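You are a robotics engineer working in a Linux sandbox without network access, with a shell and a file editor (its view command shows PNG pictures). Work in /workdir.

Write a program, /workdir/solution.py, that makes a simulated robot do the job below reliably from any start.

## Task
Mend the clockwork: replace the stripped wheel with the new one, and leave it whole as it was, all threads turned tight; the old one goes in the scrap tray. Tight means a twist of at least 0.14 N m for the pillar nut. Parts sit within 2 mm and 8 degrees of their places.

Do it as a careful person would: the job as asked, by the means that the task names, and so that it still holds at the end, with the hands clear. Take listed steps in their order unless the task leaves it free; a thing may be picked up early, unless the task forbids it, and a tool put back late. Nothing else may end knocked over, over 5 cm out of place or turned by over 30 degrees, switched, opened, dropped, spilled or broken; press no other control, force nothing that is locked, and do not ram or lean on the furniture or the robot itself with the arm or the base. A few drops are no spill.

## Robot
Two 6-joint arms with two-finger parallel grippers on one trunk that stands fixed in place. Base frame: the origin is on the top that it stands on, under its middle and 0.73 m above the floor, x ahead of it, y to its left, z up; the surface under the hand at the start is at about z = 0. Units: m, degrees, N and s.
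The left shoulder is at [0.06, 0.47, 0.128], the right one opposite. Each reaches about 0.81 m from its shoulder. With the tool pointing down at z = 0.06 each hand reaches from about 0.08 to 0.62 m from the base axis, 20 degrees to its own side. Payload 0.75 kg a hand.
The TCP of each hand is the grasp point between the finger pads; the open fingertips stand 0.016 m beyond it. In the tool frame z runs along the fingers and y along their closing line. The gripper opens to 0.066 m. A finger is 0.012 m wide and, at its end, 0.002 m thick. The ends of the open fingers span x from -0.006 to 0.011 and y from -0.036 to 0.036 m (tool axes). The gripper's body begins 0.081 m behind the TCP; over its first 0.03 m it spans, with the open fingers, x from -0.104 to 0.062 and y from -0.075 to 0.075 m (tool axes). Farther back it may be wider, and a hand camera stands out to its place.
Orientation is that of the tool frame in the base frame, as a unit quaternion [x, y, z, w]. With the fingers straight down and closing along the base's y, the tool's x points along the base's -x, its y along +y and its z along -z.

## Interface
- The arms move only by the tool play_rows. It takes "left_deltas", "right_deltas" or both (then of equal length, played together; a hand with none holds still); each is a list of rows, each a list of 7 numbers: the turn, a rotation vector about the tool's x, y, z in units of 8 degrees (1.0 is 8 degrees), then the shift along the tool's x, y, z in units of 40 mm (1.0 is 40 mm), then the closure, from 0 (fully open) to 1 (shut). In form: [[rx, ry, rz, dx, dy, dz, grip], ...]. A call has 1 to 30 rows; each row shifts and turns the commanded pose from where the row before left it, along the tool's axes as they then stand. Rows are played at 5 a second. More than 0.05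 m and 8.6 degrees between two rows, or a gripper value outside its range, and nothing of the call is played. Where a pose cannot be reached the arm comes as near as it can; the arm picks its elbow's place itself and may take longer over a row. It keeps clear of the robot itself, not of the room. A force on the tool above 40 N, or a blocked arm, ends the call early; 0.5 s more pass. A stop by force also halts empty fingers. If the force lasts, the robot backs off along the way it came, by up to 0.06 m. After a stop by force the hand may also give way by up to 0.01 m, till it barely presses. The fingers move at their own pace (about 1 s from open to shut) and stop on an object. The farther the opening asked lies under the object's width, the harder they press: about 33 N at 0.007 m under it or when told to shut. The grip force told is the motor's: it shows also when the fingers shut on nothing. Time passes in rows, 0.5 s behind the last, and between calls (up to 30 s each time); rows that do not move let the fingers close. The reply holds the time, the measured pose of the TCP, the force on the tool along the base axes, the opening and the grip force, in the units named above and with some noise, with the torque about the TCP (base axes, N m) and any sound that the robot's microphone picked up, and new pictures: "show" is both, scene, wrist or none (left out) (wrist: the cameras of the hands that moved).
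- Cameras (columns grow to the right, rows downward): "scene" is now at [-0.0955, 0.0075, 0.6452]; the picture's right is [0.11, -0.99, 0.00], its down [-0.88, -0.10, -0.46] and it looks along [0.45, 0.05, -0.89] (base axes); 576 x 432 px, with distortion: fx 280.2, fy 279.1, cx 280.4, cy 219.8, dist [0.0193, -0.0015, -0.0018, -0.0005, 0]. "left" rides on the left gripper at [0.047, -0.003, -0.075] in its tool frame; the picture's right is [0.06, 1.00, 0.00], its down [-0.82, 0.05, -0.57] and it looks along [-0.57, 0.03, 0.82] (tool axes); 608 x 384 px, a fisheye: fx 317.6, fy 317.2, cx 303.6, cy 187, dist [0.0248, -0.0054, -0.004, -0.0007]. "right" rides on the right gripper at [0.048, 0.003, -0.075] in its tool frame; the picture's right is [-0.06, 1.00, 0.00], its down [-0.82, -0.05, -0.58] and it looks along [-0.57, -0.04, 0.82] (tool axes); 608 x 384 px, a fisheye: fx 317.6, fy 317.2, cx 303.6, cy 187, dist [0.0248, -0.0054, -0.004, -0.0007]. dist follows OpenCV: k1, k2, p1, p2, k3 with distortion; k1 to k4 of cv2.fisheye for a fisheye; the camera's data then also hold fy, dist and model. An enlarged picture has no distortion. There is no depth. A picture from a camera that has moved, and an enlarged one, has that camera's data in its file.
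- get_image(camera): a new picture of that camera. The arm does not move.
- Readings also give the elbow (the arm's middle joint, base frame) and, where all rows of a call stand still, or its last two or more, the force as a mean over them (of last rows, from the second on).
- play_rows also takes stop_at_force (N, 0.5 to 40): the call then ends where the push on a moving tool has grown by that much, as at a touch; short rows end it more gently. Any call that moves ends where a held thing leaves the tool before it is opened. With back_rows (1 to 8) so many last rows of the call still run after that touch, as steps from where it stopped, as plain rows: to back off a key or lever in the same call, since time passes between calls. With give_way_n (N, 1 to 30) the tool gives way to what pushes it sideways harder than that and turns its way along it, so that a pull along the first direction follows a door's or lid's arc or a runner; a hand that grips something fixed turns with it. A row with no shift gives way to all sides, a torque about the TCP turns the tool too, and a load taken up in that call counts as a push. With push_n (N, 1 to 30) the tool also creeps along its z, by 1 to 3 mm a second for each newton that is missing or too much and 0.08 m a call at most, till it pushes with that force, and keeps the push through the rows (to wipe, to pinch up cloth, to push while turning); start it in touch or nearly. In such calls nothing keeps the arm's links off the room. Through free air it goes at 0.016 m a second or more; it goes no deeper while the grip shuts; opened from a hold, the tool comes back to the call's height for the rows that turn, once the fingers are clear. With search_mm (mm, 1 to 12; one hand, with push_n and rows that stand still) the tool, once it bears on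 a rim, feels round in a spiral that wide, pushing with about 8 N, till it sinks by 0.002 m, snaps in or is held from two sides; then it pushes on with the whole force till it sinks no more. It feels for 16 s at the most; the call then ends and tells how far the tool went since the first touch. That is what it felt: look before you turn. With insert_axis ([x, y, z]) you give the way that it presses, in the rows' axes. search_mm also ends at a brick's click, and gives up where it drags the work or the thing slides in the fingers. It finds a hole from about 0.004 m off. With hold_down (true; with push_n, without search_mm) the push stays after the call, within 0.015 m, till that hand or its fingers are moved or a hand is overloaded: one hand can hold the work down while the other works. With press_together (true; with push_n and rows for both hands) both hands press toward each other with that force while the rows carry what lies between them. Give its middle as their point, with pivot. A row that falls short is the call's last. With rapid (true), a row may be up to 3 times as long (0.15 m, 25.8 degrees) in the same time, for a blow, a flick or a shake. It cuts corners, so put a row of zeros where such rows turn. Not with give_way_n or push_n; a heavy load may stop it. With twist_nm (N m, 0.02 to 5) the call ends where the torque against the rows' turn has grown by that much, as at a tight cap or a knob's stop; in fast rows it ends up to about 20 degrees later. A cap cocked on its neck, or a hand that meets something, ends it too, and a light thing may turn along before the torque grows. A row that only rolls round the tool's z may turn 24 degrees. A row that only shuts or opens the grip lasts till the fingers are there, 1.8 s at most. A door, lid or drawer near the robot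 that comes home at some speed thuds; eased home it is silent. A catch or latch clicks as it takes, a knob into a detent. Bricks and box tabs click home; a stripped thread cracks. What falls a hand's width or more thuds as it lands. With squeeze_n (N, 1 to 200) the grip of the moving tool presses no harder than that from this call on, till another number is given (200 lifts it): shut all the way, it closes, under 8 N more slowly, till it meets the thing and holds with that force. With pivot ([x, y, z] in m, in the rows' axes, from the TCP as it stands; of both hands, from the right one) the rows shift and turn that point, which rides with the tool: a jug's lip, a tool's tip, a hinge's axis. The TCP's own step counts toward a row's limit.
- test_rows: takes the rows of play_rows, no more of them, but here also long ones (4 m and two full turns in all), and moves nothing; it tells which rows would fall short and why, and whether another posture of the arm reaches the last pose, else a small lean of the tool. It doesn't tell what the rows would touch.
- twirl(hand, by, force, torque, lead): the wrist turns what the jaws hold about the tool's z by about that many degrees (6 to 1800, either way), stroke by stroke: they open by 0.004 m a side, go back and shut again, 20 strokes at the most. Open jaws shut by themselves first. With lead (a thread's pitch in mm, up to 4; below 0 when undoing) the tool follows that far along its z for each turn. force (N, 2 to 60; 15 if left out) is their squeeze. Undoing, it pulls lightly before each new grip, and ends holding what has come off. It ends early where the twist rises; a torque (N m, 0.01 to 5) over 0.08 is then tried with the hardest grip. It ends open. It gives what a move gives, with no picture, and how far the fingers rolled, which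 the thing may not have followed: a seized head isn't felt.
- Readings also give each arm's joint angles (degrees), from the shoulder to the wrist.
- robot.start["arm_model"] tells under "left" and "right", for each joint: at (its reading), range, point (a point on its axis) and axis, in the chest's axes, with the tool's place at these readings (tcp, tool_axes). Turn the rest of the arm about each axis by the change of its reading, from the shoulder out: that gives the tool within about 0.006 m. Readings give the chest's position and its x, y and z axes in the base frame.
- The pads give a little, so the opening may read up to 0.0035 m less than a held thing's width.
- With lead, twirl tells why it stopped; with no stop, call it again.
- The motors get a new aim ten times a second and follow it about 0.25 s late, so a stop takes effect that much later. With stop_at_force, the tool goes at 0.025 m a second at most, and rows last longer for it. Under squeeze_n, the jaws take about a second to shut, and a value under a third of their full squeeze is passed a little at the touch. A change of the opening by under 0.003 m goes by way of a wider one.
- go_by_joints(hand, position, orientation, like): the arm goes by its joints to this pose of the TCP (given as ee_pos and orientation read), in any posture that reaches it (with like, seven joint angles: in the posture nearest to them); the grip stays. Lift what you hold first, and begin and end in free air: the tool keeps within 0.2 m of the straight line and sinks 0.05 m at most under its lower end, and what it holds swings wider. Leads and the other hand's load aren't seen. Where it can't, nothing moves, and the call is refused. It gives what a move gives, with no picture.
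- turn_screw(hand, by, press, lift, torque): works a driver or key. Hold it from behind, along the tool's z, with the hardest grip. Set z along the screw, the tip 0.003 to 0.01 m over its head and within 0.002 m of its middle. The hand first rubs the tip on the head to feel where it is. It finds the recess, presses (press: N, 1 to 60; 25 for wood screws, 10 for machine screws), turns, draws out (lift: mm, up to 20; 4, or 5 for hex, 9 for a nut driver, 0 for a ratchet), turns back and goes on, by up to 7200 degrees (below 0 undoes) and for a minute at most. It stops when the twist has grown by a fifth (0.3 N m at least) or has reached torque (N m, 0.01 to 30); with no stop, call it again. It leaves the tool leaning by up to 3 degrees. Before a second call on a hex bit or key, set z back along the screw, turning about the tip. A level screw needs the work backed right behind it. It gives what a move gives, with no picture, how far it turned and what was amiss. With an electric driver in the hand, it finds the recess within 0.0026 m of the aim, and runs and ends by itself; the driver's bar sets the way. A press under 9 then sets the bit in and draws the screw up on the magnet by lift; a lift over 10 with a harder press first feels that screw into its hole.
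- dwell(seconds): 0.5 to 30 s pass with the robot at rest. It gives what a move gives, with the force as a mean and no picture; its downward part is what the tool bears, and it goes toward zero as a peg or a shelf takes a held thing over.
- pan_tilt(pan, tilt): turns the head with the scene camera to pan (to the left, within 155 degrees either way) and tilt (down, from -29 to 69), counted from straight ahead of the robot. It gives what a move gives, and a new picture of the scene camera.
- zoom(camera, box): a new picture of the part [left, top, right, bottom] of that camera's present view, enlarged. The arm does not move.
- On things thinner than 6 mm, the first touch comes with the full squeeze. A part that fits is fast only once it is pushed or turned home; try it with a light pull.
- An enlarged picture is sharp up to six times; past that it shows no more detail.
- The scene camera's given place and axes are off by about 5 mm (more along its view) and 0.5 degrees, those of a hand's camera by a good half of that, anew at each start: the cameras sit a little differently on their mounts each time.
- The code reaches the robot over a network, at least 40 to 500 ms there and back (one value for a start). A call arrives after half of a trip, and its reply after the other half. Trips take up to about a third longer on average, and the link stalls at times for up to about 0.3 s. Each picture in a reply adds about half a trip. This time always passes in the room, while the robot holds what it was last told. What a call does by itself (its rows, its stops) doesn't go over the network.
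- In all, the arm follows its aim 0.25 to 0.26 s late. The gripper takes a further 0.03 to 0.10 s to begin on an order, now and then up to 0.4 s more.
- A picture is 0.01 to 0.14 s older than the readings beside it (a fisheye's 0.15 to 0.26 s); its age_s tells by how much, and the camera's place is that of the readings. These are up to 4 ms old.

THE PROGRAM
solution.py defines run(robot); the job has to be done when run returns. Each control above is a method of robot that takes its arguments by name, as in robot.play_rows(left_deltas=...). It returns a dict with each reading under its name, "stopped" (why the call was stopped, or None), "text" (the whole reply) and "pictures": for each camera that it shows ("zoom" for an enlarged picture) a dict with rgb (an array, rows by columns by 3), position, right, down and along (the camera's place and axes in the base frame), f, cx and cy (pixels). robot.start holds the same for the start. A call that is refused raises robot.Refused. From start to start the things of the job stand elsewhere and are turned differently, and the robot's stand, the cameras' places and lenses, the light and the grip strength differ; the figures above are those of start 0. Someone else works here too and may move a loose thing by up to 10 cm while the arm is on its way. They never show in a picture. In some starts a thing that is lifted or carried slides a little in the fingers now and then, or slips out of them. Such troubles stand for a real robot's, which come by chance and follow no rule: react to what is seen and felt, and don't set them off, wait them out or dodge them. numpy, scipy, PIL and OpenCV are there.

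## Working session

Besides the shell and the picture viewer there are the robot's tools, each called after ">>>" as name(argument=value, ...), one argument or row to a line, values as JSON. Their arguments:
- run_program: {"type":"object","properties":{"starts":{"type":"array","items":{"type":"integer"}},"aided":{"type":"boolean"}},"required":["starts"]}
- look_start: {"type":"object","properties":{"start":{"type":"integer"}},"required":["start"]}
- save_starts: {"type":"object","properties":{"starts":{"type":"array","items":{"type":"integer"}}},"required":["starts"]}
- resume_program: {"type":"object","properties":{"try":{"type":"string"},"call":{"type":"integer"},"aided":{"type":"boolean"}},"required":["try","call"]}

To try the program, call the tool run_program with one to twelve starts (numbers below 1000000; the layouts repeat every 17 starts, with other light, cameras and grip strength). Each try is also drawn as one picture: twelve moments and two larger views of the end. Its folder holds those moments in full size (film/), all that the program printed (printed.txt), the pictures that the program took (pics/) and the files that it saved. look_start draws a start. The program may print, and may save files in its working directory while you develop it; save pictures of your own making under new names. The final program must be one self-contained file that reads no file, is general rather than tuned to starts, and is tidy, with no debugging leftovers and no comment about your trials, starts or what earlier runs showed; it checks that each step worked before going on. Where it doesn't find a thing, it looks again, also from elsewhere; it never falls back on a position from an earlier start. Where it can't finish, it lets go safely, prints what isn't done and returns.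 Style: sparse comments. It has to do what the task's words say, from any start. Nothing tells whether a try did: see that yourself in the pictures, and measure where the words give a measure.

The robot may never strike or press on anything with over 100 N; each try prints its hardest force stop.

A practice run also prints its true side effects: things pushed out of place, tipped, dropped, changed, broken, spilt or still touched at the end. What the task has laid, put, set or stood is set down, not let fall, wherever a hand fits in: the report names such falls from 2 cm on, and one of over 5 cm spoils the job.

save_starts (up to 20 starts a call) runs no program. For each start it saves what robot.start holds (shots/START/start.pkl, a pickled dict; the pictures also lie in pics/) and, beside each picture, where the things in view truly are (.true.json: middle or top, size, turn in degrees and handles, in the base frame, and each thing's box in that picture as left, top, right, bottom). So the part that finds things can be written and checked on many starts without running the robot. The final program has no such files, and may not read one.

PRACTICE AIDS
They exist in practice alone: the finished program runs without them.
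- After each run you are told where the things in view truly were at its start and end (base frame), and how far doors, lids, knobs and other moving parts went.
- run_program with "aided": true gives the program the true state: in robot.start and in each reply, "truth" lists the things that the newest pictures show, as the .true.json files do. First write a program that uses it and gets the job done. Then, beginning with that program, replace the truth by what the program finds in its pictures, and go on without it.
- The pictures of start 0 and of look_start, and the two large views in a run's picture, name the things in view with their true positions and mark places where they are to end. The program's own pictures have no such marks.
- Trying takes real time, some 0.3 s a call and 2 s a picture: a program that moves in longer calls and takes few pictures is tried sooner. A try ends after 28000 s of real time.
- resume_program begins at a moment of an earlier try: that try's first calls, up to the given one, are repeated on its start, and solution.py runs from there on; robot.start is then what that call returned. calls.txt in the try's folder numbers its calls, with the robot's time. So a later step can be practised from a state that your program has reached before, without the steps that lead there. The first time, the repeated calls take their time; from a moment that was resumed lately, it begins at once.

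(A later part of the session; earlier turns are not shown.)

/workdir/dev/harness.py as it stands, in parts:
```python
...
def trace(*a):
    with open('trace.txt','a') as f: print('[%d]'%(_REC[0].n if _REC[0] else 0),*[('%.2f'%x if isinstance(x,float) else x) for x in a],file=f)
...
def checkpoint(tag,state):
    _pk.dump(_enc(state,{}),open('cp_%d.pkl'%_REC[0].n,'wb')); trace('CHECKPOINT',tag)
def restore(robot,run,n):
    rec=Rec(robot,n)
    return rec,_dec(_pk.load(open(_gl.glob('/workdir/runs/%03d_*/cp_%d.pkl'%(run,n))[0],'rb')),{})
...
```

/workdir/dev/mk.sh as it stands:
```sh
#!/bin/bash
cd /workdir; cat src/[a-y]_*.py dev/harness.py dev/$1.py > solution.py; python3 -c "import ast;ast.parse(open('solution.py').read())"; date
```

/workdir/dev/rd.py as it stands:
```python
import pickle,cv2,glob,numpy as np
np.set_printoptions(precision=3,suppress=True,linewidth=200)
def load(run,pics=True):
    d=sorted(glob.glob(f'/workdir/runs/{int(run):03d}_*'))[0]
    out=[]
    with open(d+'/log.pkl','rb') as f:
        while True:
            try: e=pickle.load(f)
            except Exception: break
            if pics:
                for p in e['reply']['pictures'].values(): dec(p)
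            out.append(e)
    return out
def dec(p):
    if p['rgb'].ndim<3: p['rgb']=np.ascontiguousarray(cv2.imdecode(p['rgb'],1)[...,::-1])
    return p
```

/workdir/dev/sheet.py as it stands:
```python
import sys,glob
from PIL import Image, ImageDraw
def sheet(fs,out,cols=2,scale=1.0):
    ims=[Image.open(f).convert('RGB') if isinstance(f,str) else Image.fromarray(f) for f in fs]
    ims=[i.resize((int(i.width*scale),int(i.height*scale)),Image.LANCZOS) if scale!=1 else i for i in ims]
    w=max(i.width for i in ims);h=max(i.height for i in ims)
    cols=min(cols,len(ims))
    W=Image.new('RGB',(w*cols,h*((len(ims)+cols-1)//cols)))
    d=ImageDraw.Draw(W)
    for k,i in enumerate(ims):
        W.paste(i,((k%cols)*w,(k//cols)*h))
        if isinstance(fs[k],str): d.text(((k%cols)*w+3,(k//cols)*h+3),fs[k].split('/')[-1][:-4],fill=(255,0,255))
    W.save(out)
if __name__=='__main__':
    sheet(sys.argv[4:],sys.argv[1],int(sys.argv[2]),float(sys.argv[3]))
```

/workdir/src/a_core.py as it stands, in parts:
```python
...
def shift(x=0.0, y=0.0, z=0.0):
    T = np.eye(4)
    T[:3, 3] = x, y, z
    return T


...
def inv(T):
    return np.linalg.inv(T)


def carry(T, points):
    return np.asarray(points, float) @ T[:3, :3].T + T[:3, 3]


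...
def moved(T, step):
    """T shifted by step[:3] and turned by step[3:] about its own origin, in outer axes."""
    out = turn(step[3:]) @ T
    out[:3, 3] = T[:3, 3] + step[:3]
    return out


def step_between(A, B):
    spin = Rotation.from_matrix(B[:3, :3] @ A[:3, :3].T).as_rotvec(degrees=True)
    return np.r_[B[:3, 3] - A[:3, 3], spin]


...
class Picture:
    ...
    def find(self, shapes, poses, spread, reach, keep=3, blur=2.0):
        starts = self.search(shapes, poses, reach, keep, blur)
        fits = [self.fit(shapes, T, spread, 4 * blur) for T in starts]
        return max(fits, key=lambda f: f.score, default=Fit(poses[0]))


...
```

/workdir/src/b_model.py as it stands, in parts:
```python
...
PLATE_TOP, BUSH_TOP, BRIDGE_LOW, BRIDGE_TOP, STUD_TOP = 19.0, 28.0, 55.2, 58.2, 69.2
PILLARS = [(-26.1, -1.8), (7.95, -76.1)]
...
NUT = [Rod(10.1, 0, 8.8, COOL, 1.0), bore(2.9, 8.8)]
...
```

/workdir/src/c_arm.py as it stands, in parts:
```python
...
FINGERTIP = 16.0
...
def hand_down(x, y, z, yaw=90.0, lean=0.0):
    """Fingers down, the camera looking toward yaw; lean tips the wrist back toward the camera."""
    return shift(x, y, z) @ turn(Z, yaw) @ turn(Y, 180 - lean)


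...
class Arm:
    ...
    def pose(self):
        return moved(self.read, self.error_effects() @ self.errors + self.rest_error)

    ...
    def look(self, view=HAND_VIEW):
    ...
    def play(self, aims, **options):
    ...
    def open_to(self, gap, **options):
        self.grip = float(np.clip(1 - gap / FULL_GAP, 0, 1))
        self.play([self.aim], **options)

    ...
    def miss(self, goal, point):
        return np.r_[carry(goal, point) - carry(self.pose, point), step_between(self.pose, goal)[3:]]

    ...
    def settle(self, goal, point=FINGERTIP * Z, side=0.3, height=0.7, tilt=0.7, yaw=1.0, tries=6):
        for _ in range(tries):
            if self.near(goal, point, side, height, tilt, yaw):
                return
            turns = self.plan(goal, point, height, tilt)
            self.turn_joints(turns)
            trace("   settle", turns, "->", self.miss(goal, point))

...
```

```bash
cd /workdir; cat $(ls -d runs/* | tail -1)/trace.txt
```

```text
[1] True [ 47.77   1.37 -76.69]
[3] fix 0.76 [-0.44  5.91  2.33  1.04 -2.43  1.53]
[4] fix 0.76 [-0.02  0.06 -0.79 -0.07 -0.02  0.02]
[5] goal [ 0.37  0.23 -8.88  0.91  0.65 -0.24]
[6]    settle [-0.57  0.    1.81  0.99 -2.86 -0.76] -> [-1.03 -2.58 -3.91 -0.69  0.31 -0.21]
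[7]    settle [0.   0.59 0.   0.02 0.6  0.22] -> [-0.07  1.17  1.36  0.85 -0.25  0.35]
[8]    settle [ 0.   -0.22  0.    0.14 -0.23 -0.42] -> [ 0.29 -1.78  0.8  -0.04 -0.18  0.1 ]
[9]    settle [ 0.   -0.13  0.   -0.26  0.45  0.02] -> [-0.27 -1.42 -2.03 -0.2  -0.01  0.11]
[10]    settle [ 0.    0.    0.42 -0.06 -0.29 -0.1 ] -> [-0.87  0.08  0.34 -0.04  0.3  -0.15]
[11]    settle [0.   0.   0.   0.24 0.06 0.05] -> [ 0.51  0.54  0.31  0.04 -0.1   0.26]
[12] fix 0.72 [-0.4  -0.49  0.17  0.03  0.08  0.  ]
[12] goal [ 0.86  0.89  0.13  0.01 -0.18  0.25]
[13]    settle [ 0.    0.    0.   -0.14 -0.3  -0.2 ] -> [-0.1   0.11  0.08 -0.16  0.14  0.17]
[14] fix 0.72 [ 0.01  0.21  0.01  0.1   0.05 -0.03]
[14] goal [ 3.76  2.98 -2.04 -0.25  0.08  0.2 ]
[15]    settle [ 0.    1.03 -1.01 -0.74  0.24  0.11] -> [ 0.32 -1.06 -0.6   0.23  0.42 -0.04]
[16]    settle [ 0.    0.    0.   -0.19  0.23  0.12] -> [ 0.32 -0.96 -0.7   0.23  0.42 -0.04]
[17]    settle [ 0.    0.    0.15 -0.18 -0.03  0.11] -> [ 0.28  0.06  0.52  0.31  0.49 -0.04]
[18]    settle [ 0.    0.    0.   -0.07 -0.04  0.07] -> [-0.78  0.44  0.57  0.38  0.73  0.11]
[19]    settle [ 0.    0.    0.    0.25 -0.04 -0.22] -> [-0.55  0.03  0.58  0.31  0.66 -0.21]
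[20]    settle [0.   0.   0.   0.15 0.04 0.14] -> [ 1.28 -0.06  0.54  0.15  0.17  0.12]
[21] fix 0.71 [ 0.12  0.03  0.   -0.04 -0.05  0.07]
[21] goal [-4.02 -3.54  2.65  0.19  0.21  0.05]
[22]    settle [ 0.   -1.07  0.96  0.75  0.02 -0.36] -> [-0.85 -0.14  0.43  0.2  -0.26 -0.09]
[23]    settle [0.   0.   0.   0.22 0.12 0.01] -> [-0.23  1.45  0.96  0.52 -0.42 -0.09]
[24]    settle [ 0.   -0.15  0.    0.21 -0.3  -0.01] -> [ 0.83  1.36  0.81  0.44 -0.66  0.07]
[25]    settle [ 0.   -0.14  0.   -0.09 -0.38 -0.05] -> [-0.97  0.38 -1.2  -0.04 -0.18 -0.25]
[26]    settle [ 0.    0.    0.25  0.31 -0.4   0.12] -> [-0.45  0.83  1.39 -0.21 -0.19 -0.27]
[27]    settle [ 0.    0.   -0.29  0.2   0.3   0.2 ] -> [ 0.47  1.79  1.73 -0.06 -0.36  0.62]
[28] fix 0.71 [-0.02 -0.14 -0.07 -0.03  0.01 -0.01]
[28] goal [ 0.6   2.45  1.8  -0.03 -0.36  0.64]
[29]    settle [ 0.    0.   -0.4   0.07 -0.04 -0.66] -> [ 0.89 -0.05  1.39 -0.5  -0.52 -0.09]
[30]    settle [ 0.    0.   -0.3  -0.26  0.41  0.22] -> [ 0.36 -0.14  0.16 -0.41 -0.44 -0.17]
[31]    settle [ 0.    0.    0.   -0.11  0.    0.22] -> [ 0.3   1.43 -0.11 -0.18 -0.35  0.08]
[32]    settle [ 0.    0.    0.    0.06 -0.38 -0.12] -> [ 0.58 -0.82 -0.34 -0.74 -0.44  0.16]
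[33]    settle [ 0.    0.    0.   -0.24  0.15 -0.04] -> [-0.49 -0.74 -0.28 -0.66 -0.2  -0.09]
[34]    settle [0.   0.   0.   0.06 0.23 0.08] -> [-0.3   0.89 -0.34 -0.26 -0.28  0.16]
[35] fix 0.72 [-0.24  0.15  0.05  0.04 -0.01 -0.05]
[35] goal [-1.1  -0.8  -1.34 -0.31 -0.27  0.21]
[36]    settle [ 0.    0.    0.29  0.22 -0.15 -0.3 ] -> [ 0.39 -0.16 -0.28 -0.3  -0.59 -0.04]
[37]    settle [ 0.    0.    0.   -0.12  0.    0.09] -> [ 0.06 -0.14 -0.29 -0.21 -0.51 -0.12]
[38] fix 0.72 [-0.01 -0.11 -0.08  0.03  0.03 -0.02]
[38] goal [ 2.69  2.63  0.73 -0.25 -0.54 -0.1 ]
[39]    settle [ 0.    0.55 -0.92 -0.48  0.41  0.33] -> [-0.49 -1.98  0.04 -0.42 -0.05 -0.02]
[40]    settle [ 0.    0.    0.   -0.07  0.54  0.07] -> [-0.42  0.19 -0.53  0.16 -0.12 -0.09]
[41]    settle [ 0.    0.    0.    0.13 -0.01  0.03] -> [-0.23  0.1  -0.61  0.16 -0.12 -0.01]
[42]    settle [ 0.    0.    0.    0.07 -0.   -0.02] -> [-0.1  -0.22 -0.71  0.07 -0.21  0.16]
[43]    settle [ 0.    0.    0.15  0.01 -0.17 -0.17] -> [-0.2  -0.31 -0.71  0.08 -0.2  -0.01]
[44]    settle [ 0.    0.    0.15  0.03 -0.14 -0.01] -> [-0.11  0.48  1.    0.07 -0.21 -0.02]
[45] fix 0.72 [-0.06  0.02  0.05  0.   -0.03  0.06]
[45] goal [ 0.22 -0.92  0.95  0.07 -0.18 -0.08]
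[46]    settle [ 0.   -0.15  0.   -0.15  0.24  0.15] -> [ 0.18  0.24  0.24  0.31 -0.1   0.17]
[47]    settle [ 0.    0.    0.   -0.03 -0.08 -0.16] -> [ 0.37  0.24  0.05  0.32 -0.1  -0.24]
[48]    settle [ 0.    0.    0.   -0.07 -0.1   0.27] -> [-0.27  0.08 -0.07  0.15  0.06 -0.08]
[49]    settle [0.   0.   0.   0.08 0.   0.05] -> [-0.04  0.01 -0.06  0.23 -0.02  0.08]
[50] fix 0.72 [ 0.17  0.08  0.1   0.05  0.   -0.02]
[50] goal [ 1.81  0.54 -2.39  0.18 -0.02  0.11]
[51]    settle [ 0.    0.35  0.   -0.43 -0.39  0.06] -> [-0.14  1.1  -2.26  0.26  0.54 -0.06]
[52]    settle [ 0.    0.34  0.    0.15 -0.35 -0.01] -> [ 0.56 -0.41 -0.44  0.18  0.3  -0.07]
[53]    settle [ 0.    0.    0.   -0.19  0.05  0.15] -> [ 0.75  0.57 -0.3   0.42  0.22 -0.06]
[54]    settle [ 0.    0.    0.   -0.14 -0.21  0.11] -> [ 0.03 -0.34 -0.34  0.1   0.38 -0.07]
[55]    settle [ 0.    0.    0.   -0.04  0.08  0.09] -> [ 0.24  0.23 -0.43  0.34  0.3  -0.07]
[56]    settle [ 0.    0.    0.   -0.04 -0.08  0.08] -> [ 0.15  0.13 -0.54  0.34  0.3  -0.06]
[57] fix 0.72 [ 0.03 -0.09  0.05  0.01 -0.01 -0.1 ]
[57] [[-0.32 -0.83 -0.54  0.37 -0.09 -0.37]
 [ 0.22  0.41  0.29  0.61  0.05  0.22]] [ 0.81 -0.18 -0.08 -2.04 -1.42 -0.33 -3.16  1.28 -0.12]
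[58] gap 31.90
[59]    settle [ 0.   -0.23  0.    0.81  0.52 -0.6 ] -> [-0.46 -0.69  1.    0.02 -0.17 -0.04]
[60]    settle [ 0.   -0.15  0.    0.05  0.25  0.03] -> [ 0.25  0.63  0.44  0.34 -0.33  0.13]
[61]    settle [ 0.    0.    0.   -0.   -0.18 -0.14] -> [-0.79 -0.92  0.38 -0.07 -0.09  0.04]
[62]    settle [ 0.    0.    0.    0.12  0.3  -0.08] -> [-0.79 -0.82  0.38 -0.07 -0.09  0.04]
[63]    settle [ 0.    0.    0.    0.13  0.28 -0.08] -> [-0.78  0.15  0.3   0.18 -0.17  0.04]
[64]    settle [ 0.    0.    0.    0.23  0.03 -0.14] -> [ 1.56 -0.54  0.26  0.02 -0.65  0.21]
[65] fix 0.70 [ 0.2  -0.04 -0.1  -0.11  0.03  0.09]
[66]    settle [ 0.    1.01  1.91 -0.35 -3.28 -0.12] -> [ 0.38  0.2  -0.38  0.12 -0.39 -0.38]
[67]    settle [ 0.    0.    0.   -0.08 -0.09  0.41] -> [-0.79  0.38 -0.01  0.11 -0.08 -0.06]
[68]    settle [ 0.    0.    0.    0.26 -0.02 -0.06] -> [-0.45  0.18 -0.11  0.11 -0.24 -0.14]
[69]    settle [ 0.    0.    0.    0.14 -0.    0.08] -> [-0.23 -0.04 -0.2   0.03 -0.32  0.02]
[70] fix 0.67 [-0.37  0.22 -0.2  -0.04 -0.06 -0.02]
[70] CHECKPOINT nut
[70] before [ 179.5 -116.5   74.8] [ 70.2  10.4 107.    2.3  64.4 -18.9] 72.30
[71]   TEXT twirl ['fingers rolled: -84.0', 'strokes: 3', 'stopped: the grip shut on nothing'] the grip shut on nothing
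[71] after [ 187.  -107.2   78.3] [  69.8   10.6  105.9    2.1   62.9 -160.6] 0.00 135.00
[73]   TEXT get_image ['taken'] None
[73] [{'name': 'pillar nut', 'centre': [0.145, -0.037, 0.063], 'size': [0.02, 0.02, 0.009], 'yaw': -89.0, 'tilt': 0, 'foot_top_z': [0.058, 0.067]}, {'name': 'pillar nut', 'centre': [0.179, -0.111, 0.063], 'size': [0.02, 0.02, 0.009], 'yaw': -83.0, 'tilt': 0, 'foot_top_z': [0.058, 0.067]}]
```

```bash
cd /workdir; ls runs/006_start0/film; python3 dev/sheet.py pics/a.png 3 0.9 $(ls runs/006_start0/pics/*.png | tail -3)
```

```text
00_0s.png
01_6s.png
02_17s.png
03_22s.png
04_28s.png
05_40s.png
06_45s.png
07_57s.png
08_63s.png
09_69s.png
10_135s.png
11_136s.png
```

View /workdir/pics/a.png

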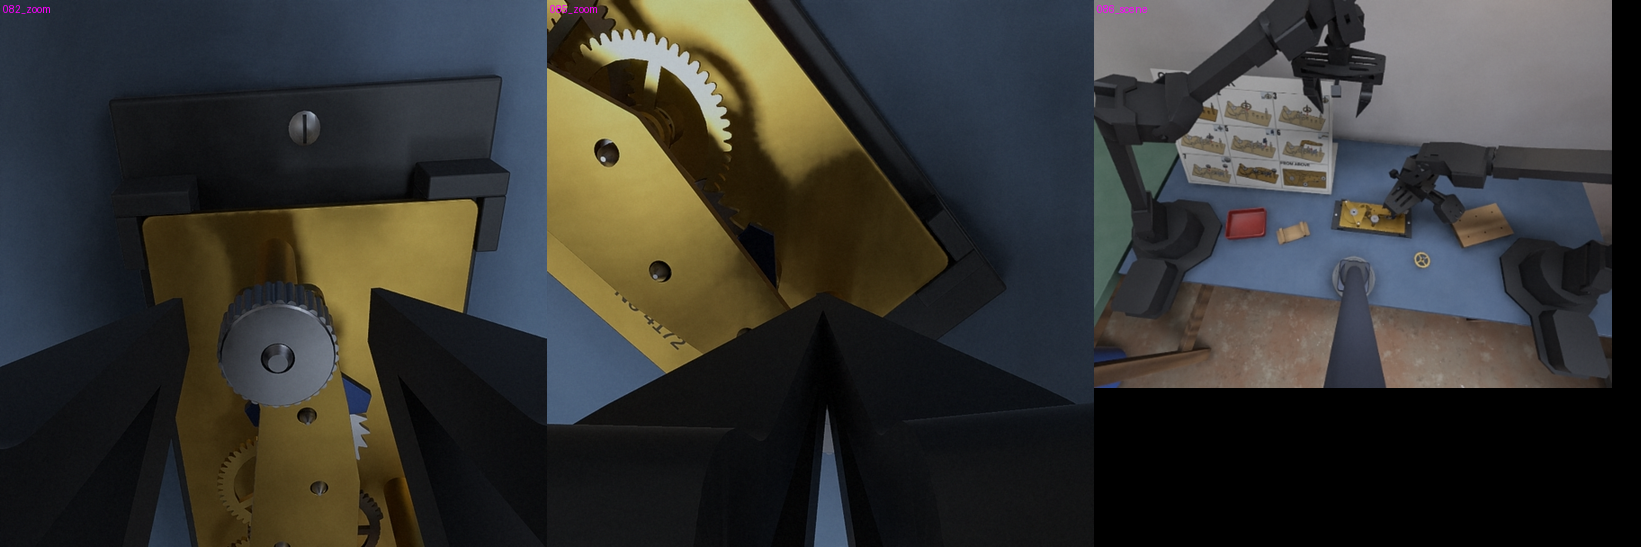

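```bash
cd /workdir; cat > dev/e2.py <<'E'
def run(robot):
    robot,(a,F)=restore(robot,6,70)
    z=BRIDGE_TOP+1.5+FINGERTIP
    for x in (-8,15):
        G=F@hand_down(*PILLARS[1],z)@shift(-x)
        a.settle(G,side=.6,tries=3)
        a.open_to(0,squeeze_n=4); a.play([a.aim]*3)
        n=carry(inv(a.pose)@F,(*PILLARS[1],67))
        trace('nut top in tool',n,'gap',a.gap,a.reply['right_grip_force'],'edge dist',float(np.sqrt(max(0,100-a.gap**2/4))))
        a.open_to(32,squeeze_n=200)
    a.settle(F@hand_down(*PILLARS[1],z)@shift(-3),side=.6,tries=3)
    for s in (4,15,200):
        a.open_to(0,squeeze_n=s); a.play([a.aim]*3); trace('gap',a.gap,a.reply['right_grip_force'])
    a.open_to(32)
    a.settle(F@hand_down(*PILLARS[1],100),side=2,tries=2)
    base=moved(a.read,a.jacobian@a.lag.mean(0)); J=a.jacobian; p0=a.read[:3,3].copy()
    def at(q): return moved(base,J@np.array(q,float))
    W=np.array([0,0,0,1,1,1.])
    for name,prof in (('same side',[-.8,-.8,-.4,0,0]),('dither',[.7,-.55,.4,-.3,.2,-.1,0,0])):
        for u in (0,0,0,.06,.12,.18,.24,.12,0):
            a.play([at(W*(u+d)) for d in prof]); trace(name,u,a.read[:3,3]-p0-(J@(W*u))[:3])
    dn=np.linalg.solve(J,np.array([0,0,-1.,0,0,0]))
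    for name,prof in (('stroke',[-20,-20,-20,-10,-8,-6,-4,-2,0]),):
        for u,dz in ((0,0),(0,0),(0,0),(.1,0),(.2,0),(0,0),(0,2),(0,4),(0,6),(0,8)):
            zs=prof+list(range(2,dz+1,2))+[dz]
            a.play([at(dn*z+np.array([0,0,0,u-.8*(z<-15),u,0])) for z in zs]); trace(name,u,dz,a.read[:3,3]-p0-(J@(np.array([0,0,0,u,u,0])))[:3])
E
dev/mk.sh e2
```

```text
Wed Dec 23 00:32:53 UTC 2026
```

>>> resume_program(
  try="006_start0",
  call=70,
  aided=true,
)

```text
start 0: the program ran to its end; ended at 168 s after 50 calls; force stops 0; side effects: none; picture: runs/007_start0/film.png
truly, at the start (base frame, m): new wheel middle [0.069, -0.167, 0.021], turned 124.0 degrees; fourth wheel middle [0.18, -0.056, 0.04], turned -90.0 degrees; escape wheel middle [0.172, -0.074, 0.04], turned -90.0 degrees; blue anchor middle [0.173, -0.089, 0.04], turned -90.0 degrees; train bridge middle [0.163, -0.074, 0.057], turned -90.0 degrees; pillar nut middle [0.145, -0.037, 0.063], turned -90.0 degrees; pillar nut middle [0.179, -0.111, 0.063], turned -90.0 degrees; stripped wheel middle [0.171, -0.035, 0.04], turned -90.0 degrees; scrap tray top [0.112, 0.3, 0.004], turned -78.0 degrees; brass frame middle [0.171, -0.035, 0.043], turned -90.0 degrees; leaflet middle [0.322, 0.302, 0.133], turned -88.0 degrees; arbor block middle [0.184, -0.324, 0.009], turned -68.0 degrees; bridge rest middle [0.103, 0.173, 0.007], turned -64.0 degrees; scrap tray middle [0.112, 0.3, 0.011], turned -78.0 degrees
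truly, at the end (base frame, m): new wheel middle [0.069, -0.167, 0.021], turned 124.0 degrees; fourth wheel middle [0.181, -0.056, 0.04], turned -90.0 degrees; escape wheel middle [0.172, -0.074, 0.04], turned -90.0 degrees; blue anchor middle [0.173, -0.088, 0.04], turned -90.0 degrees; train bridge middle [0.163, -0.074, 0.057], turned -90.0 degrees; pillar nut middle [0.145, -0.037, 0.063], turned -90.0 degrees; pillar nut middle [0.179, -0.111, 0.063], turned -90.0 degrees; stripped wheel middle [0.171, -0.035, 0.04], turned -90.0 degrees; scrap tray top [0.112, 0.3, 0.004], turned -78.0 degrees; brass frame middle [0.171, -0.035, 0.043], turned -90.0 degrees; arbor block middle [0.184, -0.324, 0.009], turned -68.0 degrees; bridge rest middle [0.103, 0.173, 0.007], turned -64.0 degrees; leaflet middle [0.322, 0.302, 0.133], turned -88.0 degrees; scrap tray middle [0.112, 0.3, 0.011], turned -78.0 degrees
```

```bash
cd /workdir; cat $(ls -d runs/* | tail -1)/trace.txt
```

```text
[71]    settle [ 0.   -1.4   1.96 -0.84 -0.74  0.32] -> [ 0.28 -0.76 -1.29 -0.18  0.45  0.02]
[72]    settle [ 0.    0.2   0.   -0.15  0.1   0.05] -> [ 0.03 -0.28 -1.2   0.14  0.62  0.02]
[73]    settle [ 0.    0.19  0.   -0.04  0.01 -0.01] -> [-0.79  0.28 -0.91  0.06  0.69  0.02]
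[75] nut top in tool [-9.43  0.3   7.88] gap 14.10 3.90 edge dist 7.09
[77]    settle [ 0.89  3.59 -5.2   0.89  1.48  0.65] -> [-0.45  0.39  1.85  0.21 -0.1   0.07]
[78]    settle [ 0.   -0.27  0.    0.16  0.03 -0.14] -> [ 0.51  0.31  0.17  0.13 -0.34  0.08]
[80] nut top in tool [14.86  0.31  9.72] gap 14.80 5.30 edge dist 6.73
[82]    settle [-0.42 -1.75  2.79 -0.29 -1.02 -0.17] -> [-0.79  1.09  0.07 -0.09 -0.1   0.12]
[83]    settle [ 0.    0.    0.    0.33 -0.2  -0.28] -> [-0.56  0.78  0.06 -0.17 -0.18  0.12]
[84]    settle [ 0.    0.    0.    0.24 -0.14 -0.23] -> [-0.56  0.68 -0.04 -0.17 -0.18  0.12]
[86] gap 19.80 3.70
[88] gap 19.20 16.10
[90] gap 18.80 32.90
[92]    settle [ 0.   -2.39 -1.81 -0.51  4.79  0.31] -> [-1.02 -0.71 -0.18 -0.24  0.11  0.42]
[93] same side 0 [-0.1  0.6  0.4]
[94] same side 0 [0.6 0.4 0.5]
[95] same side 0 [0.3 0.4 0.7]
[96] same side 0.06 [0.56 0.73 0.69]
[97] same side 0.12 [0.01 0.76 0.98]
[98] same side 0.18 [0.57 1.28 0.97]
[99] same side 0.24 [0.02 0.61 1.05]
[100] same side 0.12 [0.61 0.76 0.88]
[101] same side 0 [0.4 0.9 1. ]
[102] dither 0 [-0.1  0.4  1. ]
[103] dither 0 [0.  1.1 1.1]
[104] dither 0 [-0.2  0.2  1. ]
[105] dither 0.06 [0.56 0.63 1.29]
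[106] dither 0.12 [0.61 1.86 1.28]
[107] dither 0.18 [0.17 1.48 1.17]
[108] dither 0.24 [-0.08  2.11  1.15]
[109] dither 0.12 [0.11 1.16 1.18]
[110] dither 0 [-0.3  0.7  1.2]
[111] stroke 0 0 [0.5 3.  5. ]
[112] stroke 0 0 [0.4 2.5 4.9]
[113] stroke 0 0 [0.3 2.6 4.6]
[114] stroke 0.10 0 [0.03 2.61 4.08]
[115] stroke 0.20 0 [0.85 2.62 4.86]
[116] stroke 0 0 [0.4 2.7 4.5]
[117] stroke 0 2 [0.6 2.4 3.2]
[118] stroke 0 4 [0.7 2.7 0.8]
[119] stroke 0 6 [ 0.3  3.  -1.6]
[120] stroke 0 8 [ 1.3  3.2 -4. ]
```

```bash
cd /workdir; cat > dev/e3.py <<'E'
def run(robot):
    robot,(a,F)=restore(robot,6,70)
    z=BRIDGE_TOP+1.5+FINGERTIP
    def G(yaw,dz=0): return F@hand_down(*PILLARS[1],z+dz,yaw)@shift(-3.3)
    a.settle(G(90),side=.6,tries=3)
    corr=step_between(a.pose,a.read)+a.jacobian@a.lag.mean(0)
    def arc(y0,y1,z0,z1,per=7.5):
        n=int(np.ceil(abs(y1-y0)/per))
        a.play([moved(G(y0+(y1-y0)*k/n,z0+(z1-z0)*k/n),corr) for k in range(1,n+1)])
        t=[t for t in robot.truth if 'nut' in t['name']][-1]
        trace('arc',y0,y1,a.miss(G(y1,0),FINGERTIP*Z),a.gap,a.reply['right_ft_force'],a.reply['right_wrist_torque'],t['centre'],t['yaw'],t['tilt'],a.reply['time'])
    a.open_to(30)
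    arc(90,0,0,0)
    dz=0
    for k in range(5):
        a.open_to(0)
        if k==0:
            for y in (0,4,8,12): arc(y,y+4,0,0,2)
            arc(16,180,dz,dz+1)
        else: arc(0,180,dz,dz+1)
        a.open_to(30)
        pic=a.look(); T=inv(pic.camera)@F@shift(*PILLARS[1],BRIDGE_TOP)
        f=pic.find(NUT,[T@shift(z=h) for h in range(0,11)],(3,.3),12)
        n=carry(inv(F)@pic.camera,f.pose[:3,3]); trace('nut',n,f.score); dz=n[2]-BRIDGE_TOP
        arc(180,0,dz,dz)
    checkpoint('x',(a,F))
E
dev/mk.sh e3
```

```text
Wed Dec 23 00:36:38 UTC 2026
```

>>> resume_program(
  try="006_start0",
  call=70,
  aided=true,
)

```text
start 0: the program ran to its end; ended at 162 s after 34 calls; force stops 0; side effects: t bridge is still touched; picture: runs/008_start0/film.png
truly, at the start (base frame, m): new wheel middle [0.069, -0.167, 0.021], turned 124.0 degrees; fourth wheel middle [0.18, -0.056, 0.04], turned -90.0 degrees; escape wheel middle [0.172, -0.074, 0.04], turned -90.0 degrees; blue anchor middle [0.173, -0.089, 0.04], turned -90.0 degrees; train bridge middle [0.163, -0.074, 0.057], turned -90.0 degrees; pillar nut middle [0.145, -0.037, 0.063], turned -90.0 degrees; pillar nut middle [0.179, -0.111, 0.063], turned -90.0 degrees; stripped wheel middle [0.171, -0.035, 0.04], turned -90.0 degrees; scrap tray top [0.112, 0.3, 0.004], turned -78.0 degrees; brass frame middle [0.171, -0.035, 0.043], turned -90.0 degrees; leaflet middle [0.322, 0.302, 0.133], turned -88.0 degrees; arbor block middle [0.184, -0.324, 0.009], turned -68.0 degrees; bridge rest middle [0.103, 0.173, 0.007], turned -64.0 degrees; scrap tray middle [0.112, 0.3, 0.011], turned -78.0 degrees
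truly, at the end (base frame, m): new wheel middle [0.069, -0.167, 0.021], turned 124.0 degrees; fourth wheel middle [0.182, -0.056, 0.042], turned -90.0 degrees; escape wheel middle [0.173, -0.074, 0.042], turned -90.0 degrees; blue anchor middle [0.175, -0.089, 0.042], turned -84.0 degrees; train bridge middle [0.166, -0.075, 0.06], turned -89.0 degrees; pillar nut middle [0.148, -0.038, 0.067], turned -89.0 degrees; pillar nut middle [0.182, -0.111, 0.066], turned -49.0 degrees; stripped wheel middle [0.173, -0.035, 0.042], turned -90.0 degrees; scrap tray top [0.112, 0.3, 0.004], turned -78.0 degrees; brass frame middle [0.173, -0.036, 0.045], turned -90.0 degrees; arbor block middle [0.184, -0.324, 0.009], turned -68.0 degrees; bridge rest middle [0.103, 0.173, 0.007], turned -64.0 degrees; leaflet middle [0.322, 0.302, 0.133], turned -88.0 degrees; scrap tray middle [0.112, 0.3, 0.011], turned -78.0 degrees
```

```bash
cd /workdir; cat $(ls -d runs/* | tail -1)/trace.txt
```

```text
[71]    settle [ 0.    0.    0.    0.28 -0.77 -0.2 ] -> [ 0.78  1.47 -0.51 -0.33 -0.34  0.21]
[72]    settle [ 0.    0.    0.   -0.06 -0.44 -0.19] -> [ 0.08 -1.03 -0.46 -0.98 -0.19  0.03]
[73]    settle [ 0.    0.    0.   -0.13  0.25  0.04] -> [ 0.29 -0.05 -0.54 -0.74 -0.26  0.04]
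[75] arc 90 0 [ 0.87 -2.29 -2.04 -0.18 -0.06 -0.86] 30.00 [-0.7, 0.7, 0.3] [-0.03, 0.0, 0.08] [0.179, -0.111, 0.063] -90.00 0 80.10
[77] arc 0 4 [ 0.43 -0.44 -1.93 -0.13 -0.04  0.73] 18.80 [0.6, 5.1, 3.4] [-0.27, 0.14, -0.22] [0.179, -0.111, 0.063] -87.00 0 82.30
[78] arc 4 8 [ 0.44 -0.41 -1.94 -0.14 -0.14  0.49] 18.80 [-1.6, -0.9, -0.4] [-0.25, -0.07, -0.14] [0.179, -0.111, 0.063] -83.00 0 83.40
[79] arc 8 12 [ 0.3  -0.3  -1.94 -0.17 -0.12  0.47] 18.80 [-2.7, -1.0, -0.1] [-0.08, -0.13, -0.14] [0.179, -0.111, 0.063] -79.00 0 84.40
[80] arc 12 16 [ 0.31 -0.29 -1.94 -0.22  0.    0.67] 18.80 [-2.7, -5.6, -0.5] [0.21, -0.07, -0.15] [0.179, -0.111, 0.063] -75.00 0 85.50
[81] arc 16 180 [-0.72 -0.31 -2.15 -0.02  0.02  0.85] 18.80 [1.4, 1.0, 5.7] [-0.15, 0.08, -0.14] [0.179, -0.111, 0.063] 88.00 0 90.60
[83] nut [  6.66 -75.76  55.52] 0.52
[84] arc 180 0 [ 1.16 -4.46  1.41 -0.55  0.27 -0.77] 29.80 [0.9, 3.0, 2.3] [0.05, 0.03, 0.08] [0.179, -0.111, 0.063] 88.00 0 97.90
[86] arc 0 180 [ 1.77 -0.63 -0.59  0.21 -0.32  0.51] 17.70 [-2.0, -4.8, 9.6] [0.03, 0.02, -0.22] [0.179, -0.111, 0.064] -70.00 0 109.10
[88] nut [  6.61 -75.47  56.17] 0.50
[89] arc 180 0 [ 0.62 -4.54  1.31 -0.54  0.04 -0.54] 29.60 [-0.8, 0.8, 1.1] [0.04, 0.06, 0.04] [0.179, -0.111, 0.064] -69.00 0 116.30
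[91] arc 0 180 [ 1.56 -0.62 -0.3   0.32 -0.21  0.62] 17.70 [-2.6, -4.8, 9.8] [-0.01, 0.0, -0.23] [0.179, -0.111, 0.064] 112.00 0 127.40
[93] nut [  6.31 -75.45  56.68] 0.51
[94] arc 180 0 [18.43 -3.97  4.49  0.7  -1.34 -2.35] 28.70 [-8.3, -1.5, 4.5] [0.1, -0.02, 0.41] [0.179, -0.111, 0.064] 92.00 0 134.60
[96] arc 0 180 [15.93 -7.32  3.31  0.05 -1.26 -0.53] 0.00 [-6.7, 4.7, 3.4] [-0.13, -0.04, -0.16] [0.18, -0.111, 0.064] -90.00 1 141.30
[98] nut [  7.16 -75.44  55.68] 0.50
[99] arc 180 0 [ 17.19 -11.75   2.04  -0.92  -1.    -2.25] 30.20 [-5.9, 4.8, 4.9] [-0.03, 0.01, 0.33] [0.182, -0.112, 0.066] 0.00 4 148.30
[101] arc 0 180 [14.44 -5.82  3.6   0.06 -1.03 -0.19] 0.00 [-7.0, -0.1, 4.6] [-0.1, 0.0, -0.23] [0.182, -0.111, 0.065] -130.00 4 155.00
[103] nut [  6.98 -75.46  56.37] 0.53
[104] arc 180 0 [ 17.39 -13.11   2.61  -1.03  -0.89  -2.48] 30.00 [-6.4, 6.2, 5.4] [0.16, -0.07, 0.31] [0.182, -0.111, 0.066] -49.00 4 162.00
[104] CHECKPOINT x
```

```bash
cd /workdir/dev; cat > tm.py <<'E'
import sys
from rd import *
L=load(sys.argv[1],False); t=L[0]['reply'].get('time',0); S={}
for a,b in zip(L,L[1:]):
    t2=b['reply'].get('time',t); s=S.setdefault(b['name'],[0,0,0]); s[0]+=1; s[1]+=b['wall']-a['wall']; s[2]+=t2-t
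    if len(sys.argv)>2: print(b['n'],b['name'],'%.1f/%.1f'%(b['wall']-a['wall'],t2-t),end='; ')
    t=t2
print({k:np.round(v) for k,v in S.items()})
E
python3 tm.py 8 v; python3 tm.py 6; cd ..; python3 dev/sheet.py pics/a.png 3 0.9 $(ls runs/008_start0/pics/*zoom.png | tail -5 | head -3)
```

```text
71 play_rows 1.0/1.1; 72 play_rows 0.9/1.1; 73 play_rows 0.9/1.0; 74 play_rows 1.2/1.3; 75 play_rows 2.6/3.1; 76 play_rows 2.5/1.1; 77 play_rows 2.5/1.1; 78 play_rows 2.7/1.1; 79 play_rows 2.6/1.0; 80 play_rows 2.5/1.1; 81 play_rows 13.2/5.1; 82 play_rows 3.4/1.5; 83 zoom 1.6/0.0; 84 play_rows 7.3/5.8; 85 play_rows 16.4/5.7; 86 play_rows 18.2/5.5; 87 play_rows 4.1/1.4; 88 zoom 1.6/0.0; 89 play_rows 9.2/5.8; 90 play_rows 15.9/5.6; 91 play_rows 17.0/5.5; 92 play_rows 3.7/1.5; 93 zoom 1.5/0.0; 94 play_rows 10.8/5.7; 95 play_rows 4.0/1.3; 96 play_rows 13.6/5.4; 97 play_rows 3.1/1.3; 98 zoom 2.4/0.0; 99 play_rows 10.6/5.7; 100 play_rows 2.4/1.3; 101 play_rows 10.4/5.4; 102 play_rows 3.6/1.3; 103 zoom 1.7/0.0; 104 play_rows 14.0/5.7; {'play_rows': array([ 29., 200.,  90.]), 'zoom': array([5., 9., 0.])}
{'zoom': array([15., 23.,  0.]), 'play_rows': array([56., 60., 72.]), 'twirl': array([ 1., 71., 63.]), 'get_image': array([1., 1., 0.])}
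```

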